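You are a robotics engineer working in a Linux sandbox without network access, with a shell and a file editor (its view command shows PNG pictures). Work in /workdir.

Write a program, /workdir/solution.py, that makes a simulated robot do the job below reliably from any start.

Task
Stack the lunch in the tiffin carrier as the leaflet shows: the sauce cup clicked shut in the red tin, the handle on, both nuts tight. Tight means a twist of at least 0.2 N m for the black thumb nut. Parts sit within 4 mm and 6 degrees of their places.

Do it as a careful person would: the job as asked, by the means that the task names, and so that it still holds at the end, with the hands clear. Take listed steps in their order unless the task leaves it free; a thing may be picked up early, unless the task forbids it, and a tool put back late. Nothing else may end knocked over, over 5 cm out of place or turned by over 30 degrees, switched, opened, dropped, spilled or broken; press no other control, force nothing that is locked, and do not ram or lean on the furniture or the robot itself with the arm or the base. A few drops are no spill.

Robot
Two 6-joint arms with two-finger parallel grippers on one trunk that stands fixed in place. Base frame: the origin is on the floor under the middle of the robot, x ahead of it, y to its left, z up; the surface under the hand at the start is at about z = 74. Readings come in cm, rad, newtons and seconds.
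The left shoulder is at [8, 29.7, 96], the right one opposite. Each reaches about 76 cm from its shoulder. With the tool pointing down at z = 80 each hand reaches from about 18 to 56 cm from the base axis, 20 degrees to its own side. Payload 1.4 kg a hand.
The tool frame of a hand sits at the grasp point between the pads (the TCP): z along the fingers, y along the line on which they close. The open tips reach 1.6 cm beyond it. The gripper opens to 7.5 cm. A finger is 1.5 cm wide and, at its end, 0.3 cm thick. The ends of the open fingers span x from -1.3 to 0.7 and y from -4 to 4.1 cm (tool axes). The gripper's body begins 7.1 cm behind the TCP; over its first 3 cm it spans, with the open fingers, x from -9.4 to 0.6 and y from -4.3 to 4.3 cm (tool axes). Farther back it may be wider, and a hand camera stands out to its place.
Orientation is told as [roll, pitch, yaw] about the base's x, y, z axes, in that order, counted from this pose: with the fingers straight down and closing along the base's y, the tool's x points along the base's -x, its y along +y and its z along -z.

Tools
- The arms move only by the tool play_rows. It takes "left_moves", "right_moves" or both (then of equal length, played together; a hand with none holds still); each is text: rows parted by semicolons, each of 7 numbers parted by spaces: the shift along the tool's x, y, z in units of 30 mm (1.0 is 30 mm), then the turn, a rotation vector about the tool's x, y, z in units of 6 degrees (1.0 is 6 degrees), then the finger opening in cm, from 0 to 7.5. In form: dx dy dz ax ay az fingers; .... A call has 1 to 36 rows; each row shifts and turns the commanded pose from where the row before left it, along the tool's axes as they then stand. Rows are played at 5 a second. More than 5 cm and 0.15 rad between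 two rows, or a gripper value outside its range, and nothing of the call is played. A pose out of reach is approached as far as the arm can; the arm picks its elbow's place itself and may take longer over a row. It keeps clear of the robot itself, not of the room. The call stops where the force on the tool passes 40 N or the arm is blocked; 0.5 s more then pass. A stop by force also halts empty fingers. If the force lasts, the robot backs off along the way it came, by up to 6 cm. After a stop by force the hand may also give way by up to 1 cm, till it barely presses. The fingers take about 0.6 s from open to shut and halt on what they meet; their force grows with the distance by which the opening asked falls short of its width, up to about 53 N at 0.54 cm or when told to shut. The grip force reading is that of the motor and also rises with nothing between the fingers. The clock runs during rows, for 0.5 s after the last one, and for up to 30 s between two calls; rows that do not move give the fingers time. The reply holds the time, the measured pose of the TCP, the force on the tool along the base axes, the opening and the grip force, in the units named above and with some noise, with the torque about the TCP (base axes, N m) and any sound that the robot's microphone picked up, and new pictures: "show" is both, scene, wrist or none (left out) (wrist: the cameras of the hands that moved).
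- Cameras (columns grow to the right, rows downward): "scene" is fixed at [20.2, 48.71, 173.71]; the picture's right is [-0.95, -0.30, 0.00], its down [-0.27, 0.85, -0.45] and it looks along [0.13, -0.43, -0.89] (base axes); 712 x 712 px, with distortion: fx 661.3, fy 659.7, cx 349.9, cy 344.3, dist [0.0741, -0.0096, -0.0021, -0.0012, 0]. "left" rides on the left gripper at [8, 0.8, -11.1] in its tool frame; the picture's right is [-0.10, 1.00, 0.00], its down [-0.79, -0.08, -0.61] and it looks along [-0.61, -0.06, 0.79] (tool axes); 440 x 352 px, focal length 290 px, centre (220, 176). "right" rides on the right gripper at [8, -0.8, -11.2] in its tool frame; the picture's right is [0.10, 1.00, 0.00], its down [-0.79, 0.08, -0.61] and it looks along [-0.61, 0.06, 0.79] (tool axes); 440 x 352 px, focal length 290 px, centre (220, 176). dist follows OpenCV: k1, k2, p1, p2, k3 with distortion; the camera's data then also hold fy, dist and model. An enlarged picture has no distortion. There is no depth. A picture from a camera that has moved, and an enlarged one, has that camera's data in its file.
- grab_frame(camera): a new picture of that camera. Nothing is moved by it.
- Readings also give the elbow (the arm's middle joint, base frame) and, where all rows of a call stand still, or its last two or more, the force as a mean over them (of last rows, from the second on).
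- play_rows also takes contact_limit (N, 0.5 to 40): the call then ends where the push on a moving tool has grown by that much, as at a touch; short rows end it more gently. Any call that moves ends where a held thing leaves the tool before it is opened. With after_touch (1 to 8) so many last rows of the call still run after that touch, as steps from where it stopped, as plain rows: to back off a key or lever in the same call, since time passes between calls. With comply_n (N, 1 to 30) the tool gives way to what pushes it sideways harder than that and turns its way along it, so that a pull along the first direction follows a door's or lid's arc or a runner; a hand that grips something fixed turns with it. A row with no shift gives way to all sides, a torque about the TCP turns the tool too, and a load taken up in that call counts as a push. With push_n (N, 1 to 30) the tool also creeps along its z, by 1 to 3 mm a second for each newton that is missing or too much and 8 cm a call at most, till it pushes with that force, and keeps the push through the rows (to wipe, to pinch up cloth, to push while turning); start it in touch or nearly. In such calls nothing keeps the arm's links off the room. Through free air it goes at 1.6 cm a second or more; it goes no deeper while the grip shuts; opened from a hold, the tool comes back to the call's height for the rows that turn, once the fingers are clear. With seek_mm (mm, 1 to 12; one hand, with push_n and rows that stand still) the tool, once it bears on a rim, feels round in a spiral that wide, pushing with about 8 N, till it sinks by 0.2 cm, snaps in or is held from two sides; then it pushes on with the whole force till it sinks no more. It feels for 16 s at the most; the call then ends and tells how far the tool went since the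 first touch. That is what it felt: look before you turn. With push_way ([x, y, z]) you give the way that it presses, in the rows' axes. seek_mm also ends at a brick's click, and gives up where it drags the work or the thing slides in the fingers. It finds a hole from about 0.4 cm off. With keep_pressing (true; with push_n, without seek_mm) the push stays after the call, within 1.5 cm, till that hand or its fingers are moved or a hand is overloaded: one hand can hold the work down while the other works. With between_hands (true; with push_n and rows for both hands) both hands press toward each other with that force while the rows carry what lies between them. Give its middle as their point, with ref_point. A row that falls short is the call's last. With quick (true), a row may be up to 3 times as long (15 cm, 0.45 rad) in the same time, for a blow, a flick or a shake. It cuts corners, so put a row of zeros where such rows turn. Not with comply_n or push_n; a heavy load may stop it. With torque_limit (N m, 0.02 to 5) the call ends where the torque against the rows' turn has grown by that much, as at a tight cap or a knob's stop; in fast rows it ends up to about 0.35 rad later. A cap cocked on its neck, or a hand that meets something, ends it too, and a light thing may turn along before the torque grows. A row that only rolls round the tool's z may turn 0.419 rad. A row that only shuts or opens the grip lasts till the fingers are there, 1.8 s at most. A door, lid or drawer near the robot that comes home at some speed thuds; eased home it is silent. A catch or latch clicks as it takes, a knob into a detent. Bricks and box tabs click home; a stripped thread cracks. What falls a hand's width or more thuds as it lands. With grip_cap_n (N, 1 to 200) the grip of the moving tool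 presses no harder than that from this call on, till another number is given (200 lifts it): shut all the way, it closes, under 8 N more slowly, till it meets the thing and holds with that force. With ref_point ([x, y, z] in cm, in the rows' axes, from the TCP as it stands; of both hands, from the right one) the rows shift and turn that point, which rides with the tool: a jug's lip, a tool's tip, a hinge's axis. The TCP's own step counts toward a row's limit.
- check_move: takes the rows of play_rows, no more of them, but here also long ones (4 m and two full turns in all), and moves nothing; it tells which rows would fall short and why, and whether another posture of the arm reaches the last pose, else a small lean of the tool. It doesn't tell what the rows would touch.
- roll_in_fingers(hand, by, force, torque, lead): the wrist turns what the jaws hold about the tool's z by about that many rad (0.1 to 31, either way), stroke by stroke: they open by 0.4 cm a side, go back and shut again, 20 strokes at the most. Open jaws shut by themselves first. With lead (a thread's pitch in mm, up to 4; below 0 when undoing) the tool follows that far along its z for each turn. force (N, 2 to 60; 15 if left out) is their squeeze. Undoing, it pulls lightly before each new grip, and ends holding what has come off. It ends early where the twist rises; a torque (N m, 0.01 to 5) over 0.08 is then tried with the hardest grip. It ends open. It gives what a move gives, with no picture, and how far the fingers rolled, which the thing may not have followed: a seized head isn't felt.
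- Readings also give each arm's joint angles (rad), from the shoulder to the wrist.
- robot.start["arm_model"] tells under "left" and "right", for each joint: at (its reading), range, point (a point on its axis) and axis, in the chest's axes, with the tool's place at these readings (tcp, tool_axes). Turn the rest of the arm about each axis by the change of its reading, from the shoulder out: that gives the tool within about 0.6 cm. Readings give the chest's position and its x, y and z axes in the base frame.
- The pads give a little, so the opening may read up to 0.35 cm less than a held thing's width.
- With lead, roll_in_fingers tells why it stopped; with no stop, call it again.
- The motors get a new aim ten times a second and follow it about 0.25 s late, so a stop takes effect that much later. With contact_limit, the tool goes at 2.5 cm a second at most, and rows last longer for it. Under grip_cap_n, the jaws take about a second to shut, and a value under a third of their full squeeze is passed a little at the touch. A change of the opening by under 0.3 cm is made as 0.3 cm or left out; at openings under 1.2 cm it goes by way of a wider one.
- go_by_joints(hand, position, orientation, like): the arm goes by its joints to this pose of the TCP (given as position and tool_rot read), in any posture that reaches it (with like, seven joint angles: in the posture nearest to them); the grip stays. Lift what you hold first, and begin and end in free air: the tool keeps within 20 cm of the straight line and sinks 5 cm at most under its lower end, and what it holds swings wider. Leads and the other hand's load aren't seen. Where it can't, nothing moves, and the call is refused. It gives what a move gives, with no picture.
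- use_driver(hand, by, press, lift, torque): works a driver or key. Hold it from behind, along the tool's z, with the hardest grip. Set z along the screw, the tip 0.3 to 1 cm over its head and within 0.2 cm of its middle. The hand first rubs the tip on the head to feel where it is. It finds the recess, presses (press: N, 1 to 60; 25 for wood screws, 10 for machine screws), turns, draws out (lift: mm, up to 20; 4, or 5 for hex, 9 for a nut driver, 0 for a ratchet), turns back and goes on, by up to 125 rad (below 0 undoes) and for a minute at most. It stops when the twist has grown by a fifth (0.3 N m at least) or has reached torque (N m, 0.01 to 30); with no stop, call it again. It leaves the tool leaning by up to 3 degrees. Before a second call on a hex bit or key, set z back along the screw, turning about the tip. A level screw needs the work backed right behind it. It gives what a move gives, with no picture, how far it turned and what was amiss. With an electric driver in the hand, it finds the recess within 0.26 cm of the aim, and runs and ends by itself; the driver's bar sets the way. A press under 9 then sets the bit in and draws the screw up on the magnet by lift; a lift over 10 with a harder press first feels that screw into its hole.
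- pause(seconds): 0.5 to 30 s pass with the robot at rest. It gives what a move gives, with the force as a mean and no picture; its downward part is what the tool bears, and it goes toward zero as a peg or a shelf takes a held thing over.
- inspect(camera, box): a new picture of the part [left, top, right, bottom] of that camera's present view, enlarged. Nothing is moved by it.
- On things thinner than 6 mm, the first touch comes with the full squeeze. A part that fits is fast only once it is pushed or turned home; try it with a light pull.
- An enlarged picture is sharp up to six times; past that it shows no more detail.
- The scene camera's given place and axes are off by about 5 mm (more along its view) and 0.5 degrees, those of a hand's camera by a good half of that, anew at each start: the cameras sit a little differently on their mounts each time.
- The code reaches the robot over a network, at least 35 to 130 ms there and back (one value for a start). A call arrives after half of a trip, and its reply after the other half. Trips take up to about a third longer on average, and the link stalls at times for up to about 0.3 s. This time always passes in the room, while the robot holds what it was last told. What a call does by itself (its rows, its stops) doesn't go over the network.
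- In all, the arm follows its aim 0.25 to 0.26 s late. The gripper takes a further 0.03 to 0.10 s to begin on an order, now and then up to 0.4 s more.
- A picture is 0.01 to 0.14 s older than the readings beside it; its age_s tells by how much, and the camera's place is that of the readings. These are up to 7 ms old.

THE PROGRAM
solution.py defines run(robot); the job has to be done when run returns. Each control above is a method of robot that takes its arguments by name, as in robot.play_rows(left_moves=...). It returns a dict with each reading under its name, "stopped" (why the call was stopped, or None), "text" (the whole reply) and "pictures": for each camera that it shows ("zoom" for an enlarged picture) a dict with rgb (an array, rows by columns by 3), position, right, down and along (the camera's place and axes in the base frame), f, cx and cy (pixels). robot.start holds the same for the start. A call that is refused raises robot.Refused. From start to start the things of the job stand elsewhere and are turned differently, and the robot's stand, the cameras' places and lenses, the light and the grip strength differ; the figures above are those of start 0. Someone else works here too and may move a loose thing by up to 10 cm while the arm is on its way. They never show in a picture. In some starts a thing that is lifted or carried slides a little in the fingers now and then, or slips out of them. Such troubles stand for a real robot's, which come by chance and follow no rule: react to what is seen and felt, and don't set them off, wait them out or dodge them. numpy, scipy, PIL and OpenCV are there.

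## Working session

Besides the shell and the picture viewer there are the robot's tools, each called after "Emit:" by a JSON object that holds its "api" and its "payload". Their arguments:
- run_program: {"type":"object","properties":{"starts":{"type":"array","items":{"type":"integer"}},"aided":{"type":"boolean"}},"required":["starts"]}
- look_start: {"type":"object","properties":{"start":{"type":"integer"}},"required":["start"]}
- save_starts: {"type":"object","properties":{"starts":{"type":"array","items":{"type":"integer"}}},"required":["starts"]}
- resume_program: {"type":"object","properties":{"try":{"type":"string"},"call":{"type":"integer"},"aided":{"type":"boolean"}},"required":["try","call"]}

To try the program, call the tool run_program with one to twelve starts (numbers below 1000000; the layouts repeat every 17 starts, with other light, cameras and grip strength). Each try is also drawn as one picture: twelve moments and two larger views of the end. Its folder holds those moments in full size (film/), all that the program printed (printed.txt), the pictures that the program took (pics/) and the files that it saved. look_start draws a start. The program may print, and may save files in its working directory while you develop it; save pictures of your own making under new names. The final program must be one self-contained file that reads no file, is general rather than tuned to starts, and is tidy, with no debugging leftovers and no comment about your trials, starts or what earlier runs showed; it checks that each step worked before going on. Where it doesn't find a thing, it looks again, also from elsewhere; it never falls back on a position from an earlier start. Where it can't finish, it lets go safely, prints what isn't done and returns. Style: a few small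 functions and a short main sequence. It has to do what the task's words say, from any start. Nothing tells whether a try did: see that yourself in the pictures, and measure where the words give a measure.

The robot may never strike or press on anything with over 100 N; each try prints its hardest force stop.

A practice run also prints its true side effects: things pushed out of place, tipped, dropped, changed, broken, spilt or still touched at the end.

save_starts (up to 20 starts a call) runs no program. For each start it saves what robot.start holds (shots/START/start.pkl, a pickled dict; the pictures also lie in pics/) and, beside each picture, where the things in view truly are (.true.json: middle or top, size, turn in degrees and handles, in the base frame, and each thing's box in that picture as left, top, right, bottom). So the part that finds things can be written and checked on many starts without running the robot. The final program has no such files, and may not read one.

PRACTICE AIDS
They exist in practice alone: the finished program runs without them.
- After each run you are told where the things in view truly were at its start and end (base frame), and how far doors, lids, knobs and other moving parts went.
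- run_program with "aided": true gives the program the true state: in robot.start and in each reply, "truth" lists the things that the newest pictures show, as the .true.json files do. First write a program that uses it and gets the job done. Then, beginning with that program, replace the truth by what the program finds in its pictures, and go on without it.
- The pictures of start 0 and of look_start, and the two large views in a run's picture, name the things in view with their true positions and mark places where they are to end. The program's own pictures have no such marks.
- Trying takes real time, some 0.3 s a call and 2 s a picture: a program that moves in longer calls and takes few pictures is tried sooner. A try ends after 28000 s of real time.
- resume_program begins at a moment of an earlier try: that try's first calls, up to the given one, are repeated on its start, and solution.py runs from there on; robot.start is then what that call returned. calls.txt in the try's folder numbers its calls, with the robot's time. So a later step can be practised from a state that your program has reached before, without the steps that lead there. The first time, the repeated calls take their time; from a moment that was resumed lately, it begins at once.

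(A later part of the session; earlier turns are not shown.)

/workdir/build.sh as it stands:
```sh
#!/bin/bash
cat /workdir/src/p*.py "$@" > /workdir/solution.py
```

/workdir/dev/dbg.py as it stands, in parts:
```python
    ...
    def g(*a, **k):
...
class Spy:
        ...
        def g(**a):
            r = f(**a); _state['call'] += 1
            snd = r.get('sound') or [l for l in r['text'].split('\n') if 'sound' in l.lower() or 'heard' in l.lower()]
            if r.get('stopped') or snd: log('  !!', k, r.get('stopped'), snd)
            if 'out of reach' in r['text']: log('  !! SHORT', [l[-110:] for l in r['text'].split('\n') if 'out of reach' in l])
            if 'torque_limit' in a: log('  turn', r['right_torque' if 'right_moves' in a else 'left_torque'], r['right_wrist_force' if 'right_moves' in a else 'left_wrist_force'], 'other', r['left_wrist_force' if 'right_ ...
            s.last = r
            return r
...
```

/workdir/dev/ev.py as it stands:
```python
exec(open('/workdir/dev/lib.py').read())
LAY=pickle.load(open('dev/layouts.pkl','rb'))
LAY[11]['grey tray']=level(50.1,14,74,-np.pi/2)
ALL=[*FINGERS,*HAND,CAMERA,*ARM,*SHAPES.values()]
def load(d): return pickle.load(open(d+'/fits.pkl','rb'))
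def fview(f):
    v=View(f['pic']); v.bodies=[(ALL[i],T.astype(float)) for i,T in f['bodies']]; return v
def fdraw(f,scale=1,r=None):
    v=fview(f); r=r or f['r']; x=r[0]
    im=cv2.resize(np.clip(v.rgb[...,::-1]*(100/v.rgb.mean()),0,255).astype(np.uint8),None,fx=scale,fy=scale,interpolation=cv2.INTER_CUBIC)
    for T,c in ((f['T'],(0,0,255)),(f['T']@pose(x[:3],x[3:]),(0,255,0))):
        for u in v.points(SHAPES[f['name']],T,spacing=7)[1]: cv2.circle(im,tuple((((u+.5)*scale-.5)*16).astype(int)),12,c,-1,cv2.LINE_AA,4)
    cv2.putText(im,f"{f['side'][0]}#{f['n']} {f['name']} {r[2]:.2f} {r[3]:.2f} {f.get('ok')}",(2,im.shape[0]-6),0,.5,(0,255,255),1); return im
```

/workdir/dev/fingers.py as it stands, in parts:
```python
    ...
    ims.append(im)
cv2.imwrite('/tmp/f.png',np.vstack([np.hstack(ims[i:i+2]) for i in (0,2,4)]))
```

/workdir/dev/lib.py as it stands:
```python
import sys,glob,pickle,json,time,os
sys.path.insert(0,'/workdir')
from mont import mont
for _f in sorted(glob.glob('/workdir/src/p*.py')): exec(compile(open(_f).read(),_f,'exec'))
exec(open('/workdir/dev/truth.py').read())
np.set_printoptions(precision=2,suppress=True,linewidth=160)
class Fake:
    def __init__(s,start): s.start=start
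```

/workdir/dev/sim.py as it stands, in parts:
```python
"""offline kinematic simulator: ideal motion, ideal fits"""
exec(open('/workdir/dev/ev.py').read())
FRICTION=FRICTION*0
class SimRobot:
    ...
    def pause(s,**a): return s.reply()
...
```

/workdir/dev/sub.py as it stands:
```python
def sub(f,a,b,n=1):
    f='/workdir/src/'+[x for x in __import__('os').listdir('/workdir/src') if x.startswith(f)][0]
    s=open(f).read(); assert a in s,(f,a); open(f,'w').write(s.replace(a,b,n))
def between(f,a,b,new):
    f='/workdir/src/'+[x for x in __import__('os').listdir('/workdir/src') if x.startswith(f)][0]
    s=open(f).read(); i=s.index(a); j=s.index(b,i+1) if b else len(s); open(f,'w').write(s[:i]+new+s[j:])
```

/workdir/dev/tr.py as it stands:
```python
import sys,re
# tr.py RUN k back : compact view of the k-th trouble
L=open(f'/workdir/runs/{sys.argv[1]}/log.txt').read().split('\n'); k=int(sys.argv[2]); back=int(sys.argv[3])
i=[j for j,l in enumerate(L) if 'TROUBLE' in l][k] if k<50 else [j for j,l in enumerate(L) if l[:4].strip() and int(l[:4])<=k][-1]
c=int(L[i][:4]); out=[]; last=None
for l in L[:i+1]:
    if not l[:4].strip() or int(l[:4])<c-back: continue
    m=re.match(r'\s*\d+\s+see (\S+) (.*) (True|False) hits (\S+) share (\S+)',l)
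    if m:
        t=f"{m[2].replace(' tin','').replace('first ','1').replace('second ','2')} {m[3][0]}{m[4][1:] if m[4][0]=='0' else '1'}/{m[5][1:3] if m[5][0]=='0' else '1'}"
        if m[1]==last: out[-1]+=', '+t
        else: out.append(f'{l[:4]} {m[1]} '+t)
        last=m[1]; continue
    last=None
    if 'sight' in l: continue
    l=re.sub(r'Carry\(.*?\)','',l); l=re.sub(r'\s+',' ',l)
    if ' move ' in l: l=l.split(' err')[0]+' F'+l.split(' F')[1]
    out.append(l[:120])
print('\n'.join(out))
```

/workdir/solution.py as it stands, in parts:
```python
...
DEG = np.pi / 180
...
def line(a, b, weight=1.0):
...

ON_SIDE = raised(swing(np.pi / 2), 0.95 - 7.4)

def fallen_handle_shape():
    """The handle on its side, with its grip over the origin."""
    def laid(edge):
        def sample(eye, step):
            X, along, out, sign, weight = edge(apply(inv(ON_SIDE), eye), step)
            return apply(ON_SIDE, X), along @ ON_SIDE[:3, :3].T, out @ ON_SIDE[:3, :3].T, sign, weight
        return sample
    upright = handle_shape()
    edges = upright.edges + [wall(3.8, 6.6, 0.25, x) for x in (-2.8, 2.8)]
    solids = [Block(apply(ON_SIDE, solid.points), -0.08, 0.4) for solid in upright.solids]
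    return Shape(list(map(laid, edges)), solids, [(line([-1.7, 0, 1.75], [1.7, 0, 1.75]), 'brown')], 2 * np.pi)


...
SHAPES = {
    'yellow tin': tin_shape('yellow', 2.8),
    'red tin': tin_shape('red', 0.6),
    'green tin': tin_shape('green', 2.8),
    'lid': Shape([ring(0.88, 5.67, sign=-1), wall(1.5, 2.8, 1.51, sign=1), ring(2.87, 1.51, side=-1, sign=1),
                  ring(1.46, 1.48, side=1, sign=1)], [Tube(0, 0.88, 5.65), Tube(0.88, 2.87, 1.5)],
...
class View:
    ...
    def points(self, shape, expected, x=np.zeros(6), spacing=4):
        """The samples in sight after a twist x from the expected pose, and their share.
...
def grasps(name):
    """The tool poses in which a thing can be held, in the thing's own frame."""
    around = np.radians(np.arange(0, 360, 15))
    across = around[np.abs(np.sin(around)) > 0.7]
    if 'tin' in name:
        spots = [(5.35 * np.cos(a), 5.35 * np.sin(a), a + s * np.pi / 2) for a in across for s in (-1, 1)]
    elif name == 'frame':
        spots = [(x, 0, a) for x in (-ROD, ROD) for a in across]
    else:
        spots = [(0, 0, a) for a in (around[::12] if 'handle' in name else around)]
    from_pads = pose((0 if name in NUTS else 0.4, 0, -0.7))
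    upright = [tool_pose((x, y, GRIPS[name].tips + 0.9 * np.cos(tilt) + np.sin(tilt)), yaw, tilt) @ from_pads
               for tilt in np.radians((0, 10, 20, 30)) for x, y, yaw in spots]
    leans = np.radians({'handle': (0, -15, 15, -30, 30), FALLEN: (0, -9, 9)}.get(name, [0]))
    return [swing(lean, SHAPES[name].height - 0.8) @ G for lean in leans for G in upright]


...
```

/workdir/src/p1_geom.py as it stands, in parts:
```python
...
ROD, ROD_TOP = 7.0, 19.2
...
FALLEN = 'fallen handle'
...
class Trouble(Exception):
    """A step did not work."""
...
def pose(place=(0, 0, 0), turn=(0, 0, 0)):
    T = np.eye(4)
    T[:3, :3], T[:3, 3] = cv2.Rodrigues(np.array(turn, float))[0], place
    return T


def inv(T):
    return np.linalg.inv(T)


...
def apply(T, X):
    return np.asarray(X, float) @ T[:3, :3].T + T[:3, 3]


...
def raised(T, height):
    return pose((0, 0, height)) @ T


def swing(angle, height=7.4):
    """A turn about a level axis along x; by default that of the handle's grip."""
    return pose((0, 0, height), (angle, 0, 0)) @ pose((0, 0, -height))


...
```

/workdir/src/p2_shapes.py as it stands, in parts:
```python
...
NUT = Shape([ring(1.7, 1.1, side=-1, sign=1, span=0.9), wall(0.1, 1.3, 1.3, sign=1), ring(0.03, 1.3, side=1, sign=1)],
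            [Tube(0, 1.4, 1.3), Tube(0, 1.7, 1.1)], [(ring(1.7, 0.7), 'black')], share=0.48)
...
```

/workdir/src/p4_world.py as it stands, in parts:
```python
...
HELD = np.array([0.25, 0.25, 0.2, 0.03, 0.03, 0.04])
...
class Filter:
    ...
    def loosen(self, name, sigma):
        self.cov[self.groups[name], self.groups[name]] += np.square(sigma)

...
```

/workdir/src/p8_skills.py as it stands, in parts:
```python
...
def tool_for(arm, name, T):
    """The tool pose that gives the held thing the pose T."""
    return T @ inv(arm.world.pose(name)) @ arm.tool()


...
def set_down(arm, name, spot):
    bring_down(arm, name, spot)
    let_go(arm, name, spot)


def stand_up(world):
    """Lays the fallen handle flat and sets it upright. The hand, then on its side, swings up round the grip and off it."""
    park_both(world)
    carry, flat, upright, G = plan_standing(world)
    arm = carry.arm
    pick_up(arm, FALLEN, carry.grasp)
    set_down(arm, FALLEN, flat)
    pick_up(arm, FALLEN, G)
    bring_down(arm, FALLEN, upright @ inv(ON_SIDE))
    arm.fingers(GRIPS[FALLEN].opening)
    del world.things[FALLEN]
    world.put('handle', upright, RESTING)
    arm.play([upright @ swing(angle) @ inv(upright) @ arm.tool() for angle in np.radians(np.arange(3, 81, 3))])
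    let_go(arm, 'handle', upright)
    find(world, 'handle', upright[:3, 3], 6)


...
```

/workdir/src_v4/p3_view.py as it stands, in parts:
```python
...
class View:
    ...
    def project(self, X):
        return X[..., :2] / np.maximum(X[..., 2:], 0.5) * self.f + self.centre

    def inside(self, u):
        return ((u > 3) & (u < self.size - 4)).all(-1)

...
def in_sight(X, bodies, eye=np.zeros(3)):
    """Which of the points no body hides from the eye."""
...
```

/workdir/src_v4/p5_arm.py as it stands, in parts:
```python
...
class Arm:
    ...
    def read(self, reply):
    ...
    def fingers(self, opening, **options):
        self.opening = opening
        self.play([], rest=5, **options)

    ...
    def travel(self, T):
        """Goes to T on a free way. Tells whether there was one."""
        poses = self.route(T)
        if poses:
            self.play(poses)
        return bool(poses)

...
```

Emit:
{"api": "run_program", "payload": {"starts": [1,2,3,4,5,6,8,9], "aided": true}}

```text
start 1: the program ran to its end; ended at 476 s after 239 calls; force stops 0; side effects: none; picture: runs/031_start1/film.png
truly, at the start (base frame, cm): tiffin frame middle [47.2, 0.1, 83.6], turned 179.0 degrees; yellow rice tin middle [36.9, 25.8, 76.9], turned -89.0 degrees; green adobo tin middle [50.9, 26.0, 76.9], turned -89.0 degrees; red sauce tin middle [36.8, -33.0, 76.9], turned -93.0 degrees; sauce cup middle [36.5, 41.9, 75.8], turned 104.0 degrees; tiffin lid middle [51.2, -38.3, 75.9], turned -32.0 degrees; carrying handle middle [44.5, -19.4, 78.5], turned -3.0 degrees; sauce cup lid middle [42.7, 39.4, 74.9], turned 91.0 degrees; black thumb nut middle [48.5, 39.5, 75.2], turned 91.0 degrees; black thumb nut middle [53.4, 38.2, 75.2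], turned 157.0 degrees; brown tray middle [44.0, -29.4, 75.0], turned -93.0 degrees; grey tray middle [43.9, 29.9, 74.7], turned -89.0 degrees
truly, at the end (base frame, cm): tiffin frame middle [34.1, 0.7, 83.6], turned 92.0 degrees; yellow rice tin middle [36.9, 25.8, 76.9], turned -89.0 degrees; green adobo tin middle [50.9, 26.0, 76.9], turned -89.0 degrees; red sauce tin middle [36.8, -33.0, 76.9], turned -93.0 degrees; tiffin lid middle [51.2, -38.2, 75.9], turned -32.0 degrees; carrying handle middle [44.4, -14.5, 75.8], turned -4.0 degrees; sauce cup lid middle [42.4, 37.6, 74.9], turned 91.0 degrees; black thumb nut middle [46.8, 35.2, 75.2], turned 92.0 degrees; black thumb nut middle [54.1, 36.9, 75.2], turned 129.0 degrees; grey tray middle [43.9, 29.9, 74.7], turned -89.0 degrees; brown tray middle [44.0, -29.3, 75.0], turned -93.0 degrees
handle 10cm found in 62 fallen 16 FAIL the fallen handle is out of reach; first nut 6cm found in 15 fallen 16 FAIL the fallen handle is out of reach; cap 9cm found in 14 fallen 16 FAIL the fallen handle is out of reach; second nut 6cm found in 18 fallen 16 FAIL the fallen handle is out of reach; ALL DONE []
cpu 102 calls 239

start 2: the program ran to its end; ended at 651 s after 370 calls; force stops 0; side effects: none; picture: runs/031_start2/film.png
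truly, at the start (base frame, cm): tiffin frame middle [47.7, -17.1, 83.6], turned 77.0 degrees; yellow rice tin middle [39.0, 9.2, 76.9], turned -83.0 degrees; green adobo tin middle [52.9, 10.9, 76.9], turned -83.0 degrees; red sauce tin middle [38.0, -51.9, 76.9], turned -87.0 degrees; sauce cup middle [35.3, 22.3, 75.8], turned 97.0 degrees; tiffin lid middle [52.4, -50.6, 75.9], turned 103.0 degrees; carrying handle middle [42.2, -37.6, 78.5], turned 13.0 degrees; sauce cup lid middle [43.3, 23.3, 74.9], turned 97.0 degrees; black thumb nut middle [49.0, 24.0, 75.2], turned 97.0 degrees; black thumb nut middle [55.3, 25.3, 75.2], turned 124.0 degrees; brown tray middle [44.5, -47.3, 75.0], turned -77.0 degrees; grey tray middle [45.4, 14.0, 74.7], turned -83.0 degrees
truly, at the end (base frame, cm): tiffin frame middle [32.9, -12.0, 83.6], turned 109.0 degrees; yellow rice tin middle [39.0, 9.2, 76.9], turned -83.0 degrees; green adobo tin middle [52.9, 10.9, 76.9], turned -83.0 degrees; red sauce tin middle [38.0, -51.9, 76.9], turned -87.0 degrees; sauce cup middle [35.3, 22.3, 75.8], turned 97.0 degrees; tiffin lid middle [52.4, -50.6, 75.9], turned 103.0 degrees; carrying handle middle [49.5, -13.8, 78.1], turned 28.0 degrees; sauce cup lid middle [41.8, 19.1, 74.9], turned 91.0 degrees; black thumb nut middle [46.6, 21.1, 75.2], turned 103.0 degrees; black thumb nut middle [53.1, 23.2, 75.7], turned -154.0 degrees; brown tray middle [44.5, -47.3, 75.0], turned -77.0 degrees
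handle 9cm found in 18 fallen 3 up; first nut 3cm found in 19 tilt 0 ok; cap 4cm found in 17 tilt 0 ok; handle 5cm found in 19 tilt 0 ok; second nut 5cm FAIL the second nut is not to be seen; ALL DONE []
cpu 71 calls 370

start 3: the program ran to its end; ended at 918 s after 474 calls; force stops 0; side effects: none; picture: runs/031_start3/film.png
truly, at the start (base frame, cm): tiffin frame middle [37.0, -18.9, 83.6], turned 68.0 degrees; yellow rice tin middle [30.4, 5.3, 76.9], turned -88.0 degrees; green adobo tin middle [44.4, 5.8, 76.9], turned -88.0 degrees; red sauce tin middle [31.8, -56.9, 76.9], turned -103.0 degrees; sauce cup middle [27.9, 18.8, 75.8], turned 92.0 degrees; tiffin lid middle [46.2, -57.6, 75.9], turned -171.0 degrees; carrying handle middle [41.7, -44.7, 78.5], turned -13.0 degrees; sauce cup lid middle [35.9, 19.0, 74.9], turned 92.0 degrees; black thumb nut middle [41.7, 19.3, 75.2], turned 92.0 degrees; black thumb nut middle [46.2, 18.1, 75.2], turned -47.0 degrees; grey tray middle [37.2, 9.6, 74.7], turned -88.0 degrees; brown tray middle [39.5, -54.5, 75.0], turned -103.0 degrees
truly, at the end (base frame, cm): tiffin frame middle [33.0, -15.4, 83.6], turned 90.0 degrees; yellow rice tin middle [30.4, 5.3, 76.9], turned -88.0 degrees; green adobo tin middle [44.4, 5.8, 76.9], turned -88.0 degrees; red sauce tin middle [31.8, -56.9, 76.9], turned -103.0 degrees; tiffin lid middle [46.2, -57.6, 75.9], turned -171.0 degrees; carrying handle middle [45.7, -28.4, 78.1], turned -32.0 degrees; sauce cup lid middle [31.9, 14.7, 74.9], turned 152.0 degrees; black thumb nut middle [39.3, 18.5, 75.6], turned 96.0 degrees; black thumb nut middle [48.2, 17.1, 75.6], turned -3.0 degrees; brown tray middle [39.5, -54.5, 75.0], turned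 -103.0 degrees
handle 9cm found in 50 fallen 17 FAIL the fallen handle is not where it was; first nut 3cm found in 46 fallen 0 up; cap 9cm found in 17 tilt 0 FAIL the cap is not where it was; handle 5cm found in 17 tilt 0 ok; second nut 5cm FAIL the second nut is not to be seen; ALL DONE []
cpu 137 calls 474

start 4: the program ran to its end; ended at 367 s after 187 calls; force stops 0; side effects: none; picture: runs/031_start4/film.png
truly, at the start (base frame, cm): tiffin frame middle [34.9, -14.7, 83.6], turned -49.0 degrees; yellow rice tin middle [30.3, 11.0, 76.9], turned -90.0 degrees; green adobo tin middle [44.3, 11.0, 76.9], turned -90.0 degrees; red sauce tin middle [34.4, -52.2, 76.9], turned -94.0 degrees; sauce cup middle [28.3, 24.5, 75.8], turned 90.0 degrees; tiffin lid middle [48.4, -54.1, 75.9], turned 86.0 degrees; carrying handle middle [42.3, -38.7, 78.5], turned -4.0 degrees; sauce cup lid middle [36.3, 24.5, 74.9], turned 90.0 degrees; black thumb nut middle [42.1, 24.5, 75.2], turned 90.0 degrees; black thumb nut middle [47.6, 24.5, 75.2], turned 90.0 degrees; grey tray middle [37.3, 15.0, 74.7], turned -90.0 degrees; brown tray middle [41.7, -48.7, 75.0], turned -94.0 degrees; leaflet middle [72.3, -23.8, 87.3], turned -81.0 degrees
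truly, at the end (base frame, cm): tiffin frame middle [32.9, -9.9, 83.6], turned -60.0 degrees; yellow rice tin middle [30.3, 11.0, 76.9], turned -90.0 degrees; green adobo tin middle [44.3, 11.0, 76.9], turned -90.0 degrees; red sauce tin middle [34.4, -52.2, 76.9], turned -94.0 degrees; tiffin lid middle [48.4, -54.1, 75.9], turned 86.0 degrees; carrying handle middle [40.1, -42.5, 75.4], turned -13.0 degrees; sauce cup lid middle [34.9, 20.7, 74.9], turned 90.0 degrees; black thumb nut middle [46.3, 19.0, 75.6], turned 79.0 degrees; black thumb nut middle [46.8, 26.0, 75.2], turned 98.0 degrees; brown tray middle [41.7, -48.7, 75.0], turned -94.0 degrees
handle 9cm found in 25 fallen 4 FAIL the fallen handle is out of reach; first nut 10cm found in 16 fallen 4 FAIL the fallen handle is out of reach; cap X the cap is not where it was; second nut 6cm found in 18 fallen 4 FAIL the fallen handle is out of reach; ALL DONE []
cpu 64 calls 187

start 5: the program ran to its end; ended at 544 s after 289 calls; force stops 0; side effects: none; picture: runs/031_start5/film.png
truly, at the start (base frame, cm): tiffin frame middle [44.8, -23.1, 83.6], turned -85.0 degrees; yellow rice tin middle [38.9, 2.8, 76.9], turned -91.0 degrees; green adobo tin middle [52.9, 2.7, 76.9], turned -91.0 degrees; red sauce tin middle [41.6, -55.8, 76.9], turned -84.0 degrees; sauce cup middle [37.1, 16.3, 75.8], turned 89.0 degrees; tiffin lid middle [55.2, -52.8, 75.9], turned 173.0 degrees; carrying handle middle [47.1, -41.1, 78.5], turned 6.0 degrees; sauce cup lid middle [45.1, 16.2, 74.9], turned 89.0 degrees; black thumb nut middle [50.9, 16.2, 75.2], turned 89.0 degrees; black thumb nut middle [56.4, 16.1, 75.2], turned 89.0 degrees; brown tray middle [48.2, -51.0, 75.0], turned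 -84.0 degrees; grey tray middle [46.0, 6.7, 74.7], turned -91.0 degrees
truly, at the end (base frame, cm): tiffin frame middle [36.7, -17.5, 83.6], turned -59.0 degrees; yellow rice tin middle [39.0, 2.8, 76.9], turned -91.0 degrees; green adobo tin middle [52.9, 2.7, 76.9], turned -91.0 degrees; red sauce tin middle [41.6, -55.7, 76.9], turned -84.0 degrees; sauce cup middle [37.1, 16.3, 75.8], turned 89.0 degrees; tiffin lid middle [55.2, -52.8, 75.9], turned 173.0 degrees; carrying handle middle [45.3, -45.3, 75.4], turned 1.0 degrees; sauce cup lid middle [44.4, 14.4, 74.9], turned 89.0 degrees; black thumb nut middle [50.2, 13.7, 75.6], turned 46.0 degrees; black thumb nut middle [52.9, 11.4, 75.2], turned 78.0 degrees; brown tray middle [48.1, -51.0, 75.0], turned -84.0 degrees
handle 4cm found in 13 tilt 0 ok; first nut X the first nut is not where it was; cap 9cm found in 18 tilt 0 ok; handle 10cm found in 17 fallen 0 FAIL the fallen handle is out of reach; second nut 10cm found in 23 fallen 0 FAIL the fallen handle is out of reach; ALL DONE []
cpu 58 calls 289

start 6: the program ran to its end; ended at 774 s after 436 calls; force stops 0; side effects: none; picture: runs/031_start6/film.png
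truly, at the start (base frame, cm): tiffin frame middle [48.9, -1.0, 83.6], turned 66.0 degrees; yellow rice tin middle [40.0, 23.5, 76.9], turned -90.0 degrees; green adobo tin middle [54.0, 23.6, 76.9], turned -90.0 degrees; red sauce tin middle [41.8, -37.6, 76.9], turned -94.0 degrees; sauce cup middle [38.0, 37.0, 75.8], turned 90.0 degrees; tiffin lid middle [55.7, -39.5, 75.9], turned 86.0 degrees; carrying handle middle [49.7, -24.1, 78.5], turned -4.0 degrees; sauce cup lid middle [46.0, 37.0, 74.9], turned 90.0 degrees; black thumb nut middle [51.8, 37.1, 75.2], turned 90.0 degrees; black thumb nut middle [57.3, 37.1, 75.2], turned 90.0 degrees; grey tray middle [47.0, 27.5, 74.7], turned -90.0 degrees; brown tray middle [49.0, -34.1, 75.0], turned -94.0 degrees
truly, at the end (base frame, cm): tiffin frame middle [37.5, -1.3, 83.6], turned 105.0 degrees; yellow rice tin middle [40.0, 23.5, 76.9], turned -90.0 degrees; green adobo tin middle [54.0, 23.6, 76.9], turned -90.0 degrees; red sauce tin middle [41.8, -37.6, 76.9], turned -94.0 degrees; sauce cup middle [38.0, 37.0, 75.8], turned 90.0 degrees; tiffin lid middle [55.7, -39.5, 75.9], turned 86.0 degrees; carrying handle middle [51.2, -8.3, 78.1], turned 0.0 degrees; sauce cup lid middle [45.4, 36.7, 74.9], turned 95.0 degrees; black thumb nut middle [49.9, 29.0, 75.6], turned -55.0 degrees; black thumb nut middle [54.8, 34.8, 75.2], turned 90.0 degrees; brown tray middle [49.0, -34.1, 75.0], turned -94.0 degrees; grey tray middle [47.0, 27.5, 74.7], turned -90.0 degrees
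handle 4cm found in 37 fallen 9 FAIL the right arm finds no free way; first nut 5cm found in 19 fallen 9 up; cap 4cm found in 15 tilt 0 ok; handle 3cm found in 19 tilt 0 ok; second nut 5cm FAIL the second nut is not to be seen; ALL DONE []
cpu 101 calls 436

start 8: the program ran to its end; ended at 574 s after 359 calls; force stops 0; side effects: none; picture: runs/031_start8/film.png
truly, at the start (base frame, cm): tiffin frame middle [48.4, -13.8, 83.6], turned 120.0 degrees; yellow rice tin middle [37.4, 16.6, 76.9], turned -91.0 degrees; green adobo tin middle [51.4, 16.5, 76.9], turned -91.0 degrees; red sauce tin middle [35.7, -45.8, 76.9], turned -97.0 degrees; sauce cup middle [35.5, 30.1, 75.8], turned 89.0 degrees; tiffin lid middle [50.1, -43.4, 75.9], turned -180.0 degrees; carrying handle middle [44.4, -32.8, 78.5], turned -7.0 degrees; sauce cup lid middle [43.5, 32.0, 74.9], turned -4.0 degrees; black thumb nut middle [49.3, 31.6, 75.2], turned -29.0 degrees; black thumb nut middle [56.3, 29.0, 75.2], turned -167.0 degrees; grey tray middle [44.4, 20.5, 74.7], turned -91.0 degrees; brown tray middle [43.2, -42.7, 75.0], turned -97.0 degrees
truly, at the end (base frame, cm): tiffin frame middle [34.0, -4.4, 83.6], turned 119.0 degrees; yellow rice tin middle [37.4, 16.6, 76.9], turned -91.0 degrees; green adobo tin middle [51.4, 16.5, 76.9], turned -91.0 degrees; red sauce tin middle [35.7, -45.8, 76.9], turned -97.0 degrees; sauce cup middle [35.5, 30.1, 75.8], turned 89.0 degrees; tiffin lid middle [50.1, -43.4, 75.9], turned -180.0 degrees; carrying handle middle [43.1, -28.1, 78.3], turned 6.0 degrees; black thumb nut middle [54.2, 26.1, 75.2], turned -172.0 degrees; brown tray middle [43.2, -42.7, 75.0], turned -97.0 degrees
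handle 10cm found in 17 tilt 0 ok; first nut 8cm found in 18 tilt 0 ok; cap 4cm found in 17 tilt 0 ok; handle 8cm found in 19 tilt 2 ok; second nut 6cm found in 18 tilt 0 ok; ALL DONE []
cpu 56 calls 359

start 9: the program ran to its end; ended at 590 s after 372 calls; force stops 1, the hardest at 42 N; side effects: none; picture: runs/031_start9/film.png
truly, at the start (base frame, cm): tiffin frame middle [53.0, -6.7, 83.6], turned 6.0 degrees; yellow rice tin middle [39.4, 18.5, 76.9], turned -91.0 degrees; green adobo tin middle [53.4, 18.3, 76.9], turned -91.0 degrees; red sauce tin middle [44.0, -43.8, 76.9], turned -84.0 degrees; sauce cup middle [38.3, 33.1, 75.8], turned -81.0 degrees; tiffin lid middle [58.9, -46.1, 75.9], turned 172.0 degrees; carrying handle middle [49.5, -29.1, 78.5], turned 6.0 degrees; sauce cup lid middle [45.6, 31.9, 74.9], turned 89.0 degrees; black thumb nut middle [51.8, 34.2, 75.2], turned 40.0 degrees; black thumb nut middle [57.0, 33.3, 75.2], turned 50.0 degrees; grey tray middle [46.4, 22.4, 74.7], turned -91.0 degrees; brown tray middle [50.6, -39.0, 75.0], turned -84.0 degrees
truly, at the end (base frame, cm): tiffin frame middle [37.4, -2.0, 83.6], turned -74.0 degrees; yellow rice tin middle [39.4, 18.5, 76.9], turned -91.0 degrees; green adobo tin middle [53.4, 18.3, 76.9], turned -91.0 degrees; red sauce tin middle [44.1, -43.7, 76.9], turned -84.0 degrees; sauce cup middle [38.3, 33.1, 75.8], turned -81.0 degrees; tiffin lid middle [58.9, -46.1, 75.9], turned 172.0 degrees; carrying handle middle [48.1, -27.5, 78.5], turned 5.0 degrees; sauce cup lid middle [43.8, 30.6, 74.9], turned 84.0 degrees; black thumb nut middle [49.7, 25.9, 75.6], turned -140.0 degrees; black thumb nut middle [52.8, 31.3, 75.2], turned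 54.0 degrees; brown tray middle [50.6, -39.0, 75.0], turned -84.0 degrees
handle 6cm found in 15 tilt 0 ok; first nut 6cm found in 17 tilt 0 ok; cap 4cm found in 18 tilt 0 ok; handle 9cm found in 18 tilt 0 ok; second nut 6cm FAIL the second nut is not to be seen; ALL DONE []
cpu 67 calls 372
```

```bash
cd /workdir && for s in 1 2 3 4 5 6 8 9; do echo "== $s"; grep -h 'TROUBLE\|DROPPED\|!!' runs/031_start$s/log.txt | cut -c1-125; done | grep -v 'thud\|knock' | head -90; grep -h TRUTH runs/031_start9/log.txt | tail -2 | cut -c1-330
```

```text
== 1
  83 DROPPED handle 6.945386788486839
 146 TROUBLE in stand_up: the fallen handle is out of reach
 161 DROPPED first nut 2.642710479280176
 176 TROUBLE in stand_up: the fallen handle is out of reach
 192 DROPPED cap 6.1015635662088386
 199   !! play_rows stopped in row 3 (left hand): the force on the tool changed by as much as was asked; the commanded pose n
 206 TROUBLE in stand_up: the fallen handle is out of reach
 220 DROPPED second nut 2.6372324135783147
 239 TROUBLE in stand_up: the fallen handle is out of reach
== 2
  74 DROPPED handle 5.871613030134733
 160 DROPPED first nut 0.23594106760502576
 217 DROPPED cap 1.0174053826654101
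 225   !! play_rows stopped in row 3 (left hand): the force on the tool changed by as much as was asked; the commanded pose n
 274 DROPPED handle 2.150260437651003
 284   !! play_rows stopped in row 5 (right hand): the force on the tool changed by as much as was asked; the commanded pose 
 335 DROPPED second nut 2.2804844350906506
 370 TROUBLE in find: the second nut is not to be seen
== 3
  87 DROPPED handle 5.685282983334036
 164 TROUBLE in approach: the fallen handle is not where it was
 182 DROPPED first nut 0.2830506895924878
 295 DROPPED cap 5.897780351608549
 318 TROUBLE in approach: the cap is not where it was
 337 DROPPED handle 2.1026447916441473
 394 DROPPED second nut 1.8499754269861222
 471 TROUBLE in find: the second nut is not to be seen
== 4
  91 DROPPED handle 6.023417694122908
 117 TROUBLE in stand_up: the fallen handle is out of reach
 131 DROPPED first nut 6.9912948069752785
 137   !! play_rows stopped in row 5 (left hand): the force on the tool changed by as much as was asked; the commanded pose n
 148 TROUBLE in stand_up: the fallen handle is out of reach
 152 TROUBLE in approach: the cap is not where it was
 168 DROPPED second nut 3.4278222498165922
 187 TROUBLE in stand_up: the fallen handle is out of reach
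== 5
 111 DROPPED handle 1.1161860913728976
 117   !! play_rows stopped in row 4 (right hand): the force on the tool changed by as much as was asked; the commanded pose 
 151 TROUBLE in approach: the first nut is not where it was
 173 DROPPED cap 6.266979898166504
 230 DROPPED handle 6.624106740946033
 248 TROUBLE in stand_up: the fallen handle is out of reach
 265 DROPPED second nut 6.675230665003407
 271   !! play_rows stopped in row 5 (left hand): the force on the tool changed by as much as was asked; the commanded pose n
 289 TROUBLE in stand_up: the fallen handle is out of reach
== 6
  77 DROPPED handle 0.9641602832554022
 127 TROUBLE in go: the right arm finds no free way
 152 DROPPED first nut 1.7402743580930222
 243 DROPPED cap 0.8276703024000444
 304 DROPPED handle 0.46597860916349587
 365 DROPPED second nut 1.6684165128374153
 434 TROUBLE in find: the second nut is not to be seen
== 8
  79 DROPPED handle 6.759431220187372
 136 DROPPED first nut 4.904272151595134
 197 DROPPED cap 1.356778953801527
 255 DROPPED handle 5.319224587737143
 316 DROPPED second nut 3.123645048820552
== 9
  77 DROPPED handle 2.9317433788737377
  83   !! play_rows stopped in row 5 (right hand): the force on the tool changed by as much as was asked; the commanded pose 
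 135 DROPPED first nut 2.617566235383644
 194 DROPPED cap 0.7162747779131665
 249 DROPPED handle 6.452703934683497
 258   !! play_rows stopped in row 4 (right hand): the force on the tool passed its limit at 42 N (the readings are from afte
 309 DROPPED second nut 3.0605974296006155
 372 TROUBLE in find: the second nut is not to be seen
 310 TRUTH [('black thumb nut', [49.7, 25.9, 75.6], [73.9, 77.3], -140.0, 90), ('black thumb nut', [52.8, 31.3, 75.2], [74.4, 76.1], 54.0, 0)]
 322 TRUTH [('black thumb nut', [49.7, 25.9, 75.6], [73.9, 77.3], -140.0, 90), ('black thumb nut', [52.8, 31.3, 75.2], [74.4, 76.1], 54.0, 0)]
```

```bash
cd /workdir && cat > /tmp/t.py <<'E'
exec(open('/workdir/dev/ev.py').read())
ims=[]
for s,P in ((2,(53.1,23.2)),(3,(48.2,17.1)),(3,(39.3,18.5)),(6,(49.9,29.0)),(9,(49.7,25.9))):
    F=load(f'runs/031_start{s}'); last=F[-1]['call']; seen=set(); got=[]
    for f in F:
        if f['call']<last-45 or f['n'] in seen: continue
        seen.add(f['n']); eye=f['world']@inv(f['T']@pose(f['r'][0][:3],f['r'][0][3:])); v=fview(f); X=apply(inv(eye),(*P,75.6)); u=v.project(X); k=v.f/X[2]
        if v.inside(u) and in_sight(X[None],[b for b in v.bodies if b[0] is not NUT])[0]: got.append((k,f['n'],u,v))
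    got.sort(key=lambda g:-g[0])
    for k,n,u,v in (got+got*4)[:4] if got else ():
        im=cv2.resize(cv2.getRectSubPix(v.rgb,(int(6*k),int(6*k)),tuple(map(float,u))),(240,240),interpolation=cv2.INTER_CUBIC)[...,::-1]; im=(255*(im/max(im.max(),1))**.6).astype(np.uint8); cv2.putText(im,f'{s} #{n} {k:.0f}',(2,12),0,.4,(0,255,255),1); ims.append(im)
cv2.imwrite('/tmp/f.png',np.hstack([np.vstack(ims[i:i+4][:3]) for i in range(0,len(ims),4)]))
E
python3 /tmp/t.py
```

```text
(no output)
```

View /tmp/f.png

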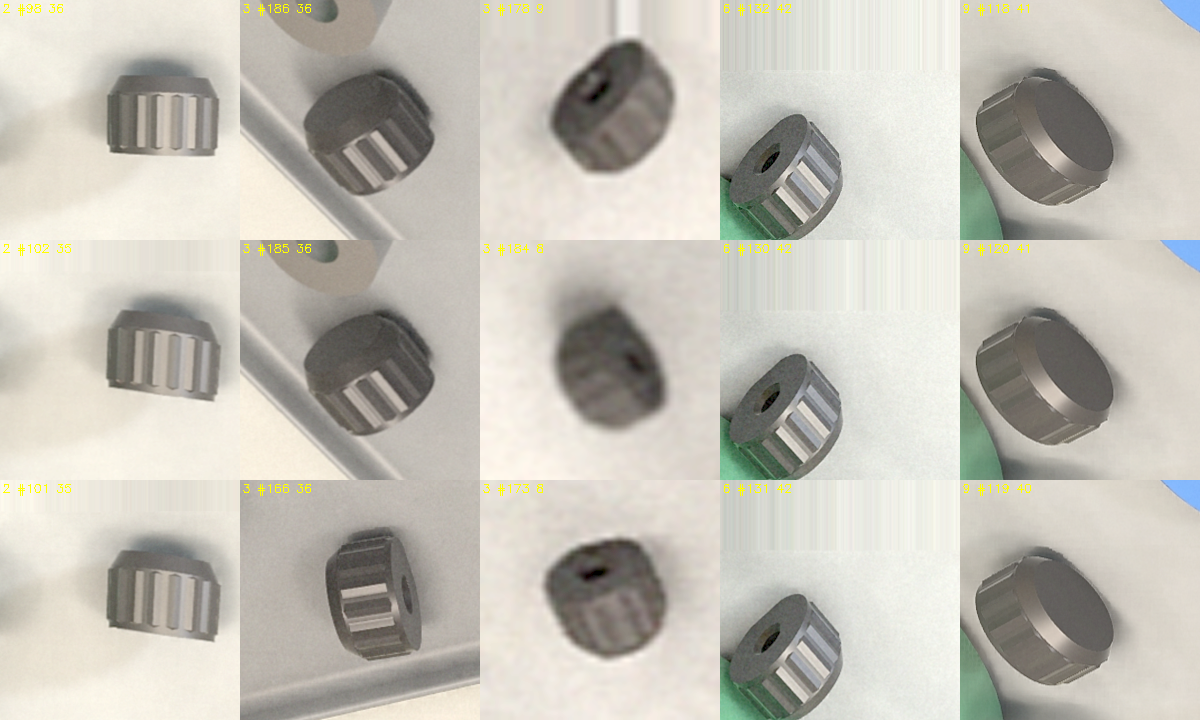

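```bash
cd /workdir && for d in runs/0[0-2]*_start*; do [ -f $d/log.txt ] || continue; awk -v d=${d#runs/} '/> (check_hold|approach|pick_up|take|grip) /{thing=$0} /held thing left/&&/!!/{t=thing; sub(/.*> [a-z_]* (left|right) /,"",t); split(t,a," "); print d, $1, a[1], a[2], $6,$7}' $d/log.txt; done | tr '\n' ';'; echo; ls -d runs/0[0-2]*_start* | wc -l; python3 dev/tr.py 031_start9 258 8; echo; python3 dev/tr.py 031_start3 0 12 | tail -14; echo;  python3 dev/tr.py 031_start3 1 22 | tail -9; echo; python3 dev/tr.py 031_start6 0 14 | tail -12; grep 'no route' runs/031_start6/log.txt | head -3
```

```text
013_start56 154 green tin row 7;019_start51 858 first nut row 32;019_start56 232 red tin row 5;019_start56 492 handle 200 row 5;019_start56 990 second nut row 36;019_start57 407 lid  row 5;019_start61 100 yellow tin row 6;019_start63 992 first nut row 30;023_start57 450 lid  row 5;023_start60 160 green tin row 5;023_start60 253 red tin row 10;024_start70 245 red tin row 5;024_start80 109 yellow tin row 6;025_start77 1000 first nut row 3;028_start89 154 green tin row 5;028_start96 591 handle  row 10;
109
 250 TRUTH [('carrying handle', [48.0, -27.6, 78.5], [74.4, 82.6], 5.0, 0)]
 250 > free_hands 
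 250 > set_down right handle [ 48.56 -28.23 74.37]/2
 250 > bring_down right handle [ 48.56 -28.23 74.37]/2
 250 > go right [ 48.05 -28.3 86.14]/180
 252 r#76 handle F.56/.3
 253 r#77 handle T.67/.3
 254 move r by [-0.3 1.05 -2.38] F [2.2, -1.5, 12.6] w 3.02
 255 move r by [ 0.54 -0.12 -0.58] F [-2.2, -0.9, 24.8] w 3.0
 256 move r by [ 0.57 -0.02 -0.38] F [-3.2, -1.1, 29.4] w 3.0
 257 move r by [ 0.51 -0.03 -0.3 ] F [-6.9, -2.2, 30.0] w 3.0
 258 !! play_rows stopped in row 4 (right hand): the force on the tool passed its limit at 42 N (the readings are from a
 258 move r by [ 0.57 -0.05 -1.47] F [-4.0, -1.0, 14.7] w 3.02
 258 > let_go right handle [ 48.56 -28.23 74.37]/2

 152 > set_down right fallen handle [ 48.5 -26.4 74. ]/150
 152 > bring_down right fallen handle [ 48.5 -26.4 74. ]/150
 152 > go right [ 47.74 -26.19 80.03]/148
 154 r#74 fallen handle T.75/.4
 155 move r by [ 0.06 0.28 -2.23] F [-1.0, 0.7, 0.6] w 1.52
 156 move r by [ 0.03 -0.03 -1.44] F [-0.8, -0.5, 2.2] w 1.52
 157 move r by [ 0.06 -0.07 -0.43] F [-3.1, 0.9, 4.1] w 1.52
 158 move r by [ 0.02 -0.1 -0.22] F [-2.1, 1.5, 4.6] w 1.5
 158 > let_go right fallen handle [ 48.5 -26.4 74. ]/150
 160 move r by [0. 0. 5.] F [0.2, 0.2, -2.0] w 2.6
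 161 > approach right fallen handle [ 0.4 -0.13 1.94]/-0 2.600
 162 > go right [ 48.22 -26.09 79.94]/150
 164 r#75 fallen handle F.58/.4
 164 TROUBLE in approach: the fallen handle is not where it was

 308 > find_part cap
 308 > find cap [35.94 19.4 74.43] 12
 311 l#124 green T.86/.6, grey tray T1/.6, yellow T.93/1, cup T1/.8, 2nut T1/1, frame T.75/.6, 1rod T.81/1, 1nut T.92/1, handle T.82/.9
 312 l#125 cap T.95/.8
 312 > approach right cap [-0.18 -0.67 1.94]/-105 5.900
 313 > go right [31.77 14.34 79.5 ]/-105
 313 no route right [23.18 -0.91 6.24 -0.01 0.09 -0.01] -> [ 51.29 1.04 -16.51 0.27 0.52 -0. ]
 317 move r by [ 0.25 -0.41 -0.29] F [-0.8, 0.8, 0.7] w 5.9
 318 TROUBLE in approach: the cap is not where it was

 124 move r by [-0.03 -0. -2.34] F [-0.3, -0.1, 2.2] w 2.63
 124 > grip right fallen handle
 126 move r by [ 0. 0. 10.] F [0.3, 1.0, -3.6] w 1.49
 126 > check_hold right fallen handle
 127 r#60 fallen handle T.77/.5
 127 > set_down right fallen handle [55.22 -8.1 74. ]/-165
 127 > bring_down right fallen handle [55.22 -8.1 74. ]/-165
 127 > go right [54.56 -8.17 79.94]/-164
 127 no route right [ 44.13 0.38 -10.35 -0.17 0.28 -0.16] -> [ 53.24 0.42 -16.06 -0.14 0.37 -0.05]
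 127 no route right [ 44.13 0.38 -10.35 -0.17 0.28 -0.16] -> [ 53.24 0.42 -16.06 -0.14 0.37 -0.05]
 127 no route right [ 44.13 0.38 -10.35 -0.17 0.28 -0.16] -> [ 53.24 0.42 -16.06 -0.14 0.37 -0.05]
 127 TROUBLE in go: the right arm finds no free way
 127   no route right [ 44.13   0.38 -10.35  -0.17   0.28  -0.16] -> [ 53.24   0.42 -16.06  -0.14   0.37  -0.05]
 127   no route right [ 44.13   0.38 -10.35  -0.17   0.28  -0.16] -> [ 53.24   0.42 -16.06  -0.14   0.37  -0.05]
 127   no route right [ 44.13   0.38 -10.35  -0.17   0.28  -0.16] -> [ 53.24   0.42 -16.06  -0.14   0.37  -0.05]
```

```bash
cd /workdir && grep -h TRUTH runs/031_start[45]/log.txt | grep carrying | cut -c1-110; cat > /tmp/e4.py <<'E'
exec(open('/workdir/dev/sub.py').read())
sub('p8', "    set_down(arm, FALLEN, flat)\n", "    set_down(arm, FALLEN, flat)\n    world.errors.loosen(FALLEN, HELD)\n")
E
python3 /tmp/e4.py
cat > dev/multi.sh <<'E'
#!/bin/bash
# multi.sh exp.py TAG RUN... : embeds one checkpoint of each run; the program takes the one that matches its readings
exp=$1; tag=$2; shift 2
python3 - $tag "$@" <<'P' > /tmp/cp_embed.py
import sys,pickle,base64,zlib
print('CPS=[]')
for r in sys.argv[2:]:
    b=open(f'/workdir/runs/{r}/cp_{sys.argv[1]}.pkl','rb').read()
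    print('CPS.append(pickle.loads(zlib.decompress(base64.b64decode(%r))))'%base64.b64encode(zlib.compress(b)).decode())
    print(r,'call',pickle.loads(b)['call'],file=sys.stderr)
print('''_run1=run
def run(robot):
    global CP
    r=robot.start if 'left_position' in robot.start else robot.pause(seconds=0.5)
    CP=min(CPS,key=lambda d:sum(np.linalg.norm(d['arms'][s]['reading'][:3,3]-r[s+'_position']) for s in ('left','right')))
    _run1(robot)
''')
P
cd /workdir; ./build.sh dev/dbg.py /tmp/cp_embed.py $exp
E
chmod +x dev/multi.sh; cat > /tmp/exp.py <<'E'
FIRST=8
_pick=pick_up; _once=[1]
def pick_up(a,name,G):
    w=a.world
    if name=='handle' and _once: w.pegs=apply(w.pose('handle'),[(-ROD,0,0),(ROD,0,0)])
    _pick(a,name,G)
    if name=='handle' and _once and _once.pop():
        rng=np.random.default_rng(_state['call']); T=w.pose(name); d=w.pose('frame')[:3,3]-T[:3,3]; d[2]=0; d*=rng.uniform(0,6)/np.linalg.norm(d)
        for s in rng.permutation([1,-1]):
            if a.travel(tool_for(a,name,pose(d)@raised(T,rng.uniform(2,6))@swing(.35*s))): break
        a.fingers(4); a.fingers(0); raise Trouble('dropped')
STEPS=STEPS[:9]
E
dev/multi.sh /tmp/exp.py step8 028_start92 028_start100 028_start88 028_start94 028_start87 028_start91
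```

```text
  92 TRUTH [('carrying handle', [40.1, -42.5, 75.4], [74.2, 76.5], -13.0, 93)]
 104 TRUTH [('carrying handle', [40.1, -42.5, 75.4], [74.2, 76.5], -13.0, 93)]
 112 TRUTH [('carrying handle', [45.9, -39.4, 78.5], [74.4, 82.6], -2.0, 0)]
 122 TRUTH [('carrying handle', [45.9, -39.4, 78.5], [74.4, 82.6], -2.0, 0)]
 231 TRUTH [('carrying handle', [45.3, -45.3, 75.4], [74.2, 76.5], 1.0, 93)]
 243 TRUTH [('carrying handle', [45.3, -45.3, 75.4], [74.2, 76.5], 1.0, 93)]028_start92 call 448
028_start100 call 422
028_start88 call 434
028_start94 call 445
028_start87 call 464
028_start91 call 385
```

```bash
cd /workdir && cat > /tmp/e5.py <<'E'
exec(open('/workdir/dev/sub.py').read())
sub('p2', "ON_SIDE = raised(swing(np.pi / 2), 0.95 - 7.4)", "ON_SIDE = raised(swing(93 * DEG), 0.8 - 7.4)")
sub('p2', "line([-1.7, 0, 1.75], [1.7, 0, 1.75])", "line([-1.7, 0, 1.6], [1.7, 0, 1.6])")
sub('p7', '''    leans = np.radians({'handle': (0, -15, 15, -30, 30), FALLEN: (0, -9, 9)}.get(name, [0]))
    return [swing(lean, SHAPES[name].height - 0.8) @ G for lean in leans for G in upright]''',
'''    pivot, leans = {'handle': (7.4, (0, -15, 15, -30, 30)), FALLEN: (0.8, (0, -9, 9))}.get(name, (0, [0]))
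    return [swing(lean, pivot) @ G for lean in np.radians(leans) for G in upright]''')
E
python3 /tmp/e5.py; dev/multi.sh /tmp/exp.py step8 028_start92 028_start100 028_start88 028_start94 028_start87 028_start91 2>/dev/null; python3 -c "exec(open('solution.py').read()); print(SHAPES[FALLEN].points[:,2].min())"
```

```text
0.0010963721963408446
```

Emit:
{"api": "resume_program", "payload": {"try": "028_start92", "call": 448}}

```text
start 92: the program ran to its end; ended at 1401 s after 170 calls; force stops 0; side effects: none; picture: runs/032_start92/film.png
truly, at the start (base frame, cm): tiffin frame middle [39.4, -0.4, 83.6], turned -93.0 degrees; yellow rice tin middle [28.9, 23.0, 76.9], turned -91.0 degrees; green adobo tin middle [42.9, 22.8, 76.9], turned -91.0 degrees; red sauce tin middle [31.4, -34.7, 76.9], turned -93.0 degrees; sauce cup middle [27.1, 36.5, 75.8], turned 89.0 degrees; tiffin lid middle [45.7, -33.8, 75.9], turned -107.0 degrees; carrying handle middle [39.0, -21.0, 78.5], turned -3.0 degrees; sauce cup lid middle [35.1, 36.4, 74.9], turned 89.0 degrees; black thumb nut middle [40.9, 36.3, 75.2], turned 89.0 degrees; black thumb nut middle [47.8, 38.1, 75.2], turned 83.0 degrees; brown tray middle [38.5, -31.0, 75.0], turned -93.0 degrees; grey tray middle [35.9, 26.9, 74.7], turned -91.0 degrees
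truly, at the end (base frame, cm): tiffin frame middle [33.9, -0.9, 83.6], turned -89.0 degrees; yellow rice tin middle [34.0, -0.7, 77.1], turned 91.0 degrees; green adobo tin middle [34.0, -0.9, 81.7], turned -89.0 degrees; red sauce tin middle [33.9, -0.9, 86.3], turned -89.0 degrees; tiffin lid middle [33.9, -0.9, 89.7], turned -45.0 degrees; carrying handle middle [34.0, -0.9, 92.5], turned 91.0 degrees; sauce cup lid middle [34.0, -0.9, 87.1], turned -74.0 degrees; black thumb nut middle [40.9, 36.3, 75.2], turned 89.0 degrees; black thumb nut middle [47.8, 38.1, 75.2], turned 83.0 degrees; grey tray middle [35.9, 26.9, 74.7], turned -91.0 degrees; brown tray middle [38.5, -31.0, 75.0], turned -93.0 degrees
Trouble: dropped
Trouble: the fallen handle is not where it was
ALL DONE []
cpu 89 calls 618
```

Emit:
{"api": "resume_program", "payload": {"try": "028_start100", "call": 422}}

```text
start 100: the program ran to its end; ended at 1033 s after 88 calls; force stops 0; side effects: none; picture: runs/033_start100/film.png
truly, at the start (base frame, cm): tiffin frame middle [29.2, -8.1, 83.6], turned 115.0 degrees; yellow rice tin middle [28.5, 19.8, 76.9], turned -94.0 degrees; green adobo tin middle [41.8, 19.7, 76.9], turned -87.0 degrees; red sauce tin middle [25.3, -42.2, 76.9], turned -90.0 degrees; sauce cup middle [25.8, 33.1, 75.8], turned 102.0 degrees; tiffin lid middle [40.6, -37.8, 75.9], turned -110.0 degrees; carrying handle middle [32.4, -28.2, 78.5], turned 0.0 degrees; sauce cup lid middle [33.2, 32.9, 74.9], turned 93.0 degrees; black thumb nut middle [39.0, 33.1, 75.2], turned 93.0 degrees; black thumb nut middle [47.0, 34.5, 75.2], turned -69.0 degrees; grey tray middle [34.6, 23.4, 74.7], turned -87.0 degrees; brown tray middle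 [32.3, -38.2, 75.0], turned -90.0 degrees; leaflet middle [67.2, 2.3, 87.3], turned -85.0 degrees
truly, at the end (base frame, cm): tiffin frame middle [32.7, -4.1, 83.6], turned 120.0 degrees; yellow rice tin middle [32.6, -4.1, 77.1], turned -60.0 degrees; green adobo tin middle [32.7, -4.2, 81.7], turned -60.0 degrees; red sauce tin middle [32.7, -4.2, 86.3], turned 120.0 degrees; tiffin lid middle [32.7, -4.2, 89.7], turned -50.0 degrees; carrying handle middle [32.8, -4.1, 92.5], turned -60.0 degrees; sauce cup lid middle [32.6, -4.3, 87.1], turned -27.0 degrees; black thumb nut middle [39.0, 33.1, 75.2], turned 93.0 degrees; black thumb nut middle [47.0, 34.5, 75.2], turned -69.0 degrees; brown tray middle [32.4, -38.3, 75.0], turned -90.0 degrees; grey tray middle [34.6, 23.4, 74.7], turned -87.0 degrees
Trouble: dropped
ALL DONE []
cpu 25 calls 510
```

Emit:
{"api": "resume_program", "payload": {"try": "028_start88", "call": 434}}

```text
start 88: the program ran to its end; ended at 1150 s after 91 calls; force stops 0; side effects: none; picture: runs/034_start88/film.png
truly, at the start (base frame, cm): tiffin frame middle [37.0, -18.9, 83.6], turned 68.0 degrees; yellow rice tin middle [30.4, 5.3, 76.9], turned -88.0 degrees; green adobo tin middle [44.4, 5.8, 76.9], turned -88.0 degrees; red sauce tin middle [31.8, -56.9, 76.9], turned -103.0 degrees; sauce cup middle [27.9, 18.8, 75.8], turned 92.0 degrees; tiffin lid middle [46.2, -57.6, 75.9], turned -171.0 degrees; carrying handle middle [41.7, -44.7, 78.5], turned -13.0 degrees; sauce cup lid middle [35.9, 19.0, 74.9], turned 92.0 degrees; black thumb nut middle [41.7, 19.3, 75.2], turned 92.0 degrees; black thumb nut middle [46.2, 18.1, 75.2], turned -47.0 degrees; grey tray middle [37.2, 9.6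, 74.7], turned -88.0 degrees; brown tray middle [39.5, -54.5, 75.0], turned -103.0 degrees; leaflet middle [70.7, -21.0, 87.3], turned -92.0 degrees
truly, at the end (base frame, cm): tiffin frame middle [33.0, -15.4, 83.6], turned 90.0 degrees; yellow rice tin middle [32.9, -15.5, 77.1], turned -90.0 degrees; green adobo tin middle [32.9, -15.4, 81.7], turned -90.0 degrees; red sauce tin middle [33.0, -15.4, 86.3], turned -90.0 degrees; sauce cup middle [32.9, -15.3, 85.9], turned 32.0 degrees; tiffin lid middle [32.9, -15.4, 89.7], turned -111.0 degrees; carrying handle middle [33.0, -15.3, 92.5], turned -89.0 degrees; sauce cup lid middle [32.9, -15.3, 87.1], turned -12.0 degrees; black thumb nut middle [41.7, 19.3, 75.2], turned 92.0 degrees; black thumb nut middle [46.2, 18.1, 75.2], turned -47.0 degrees; brown tray middle [39.5, -54.5, 75.0], turned -103.0 degrees
Trouble: dropped
ALL DONE []
cpu 39 calls 525
```

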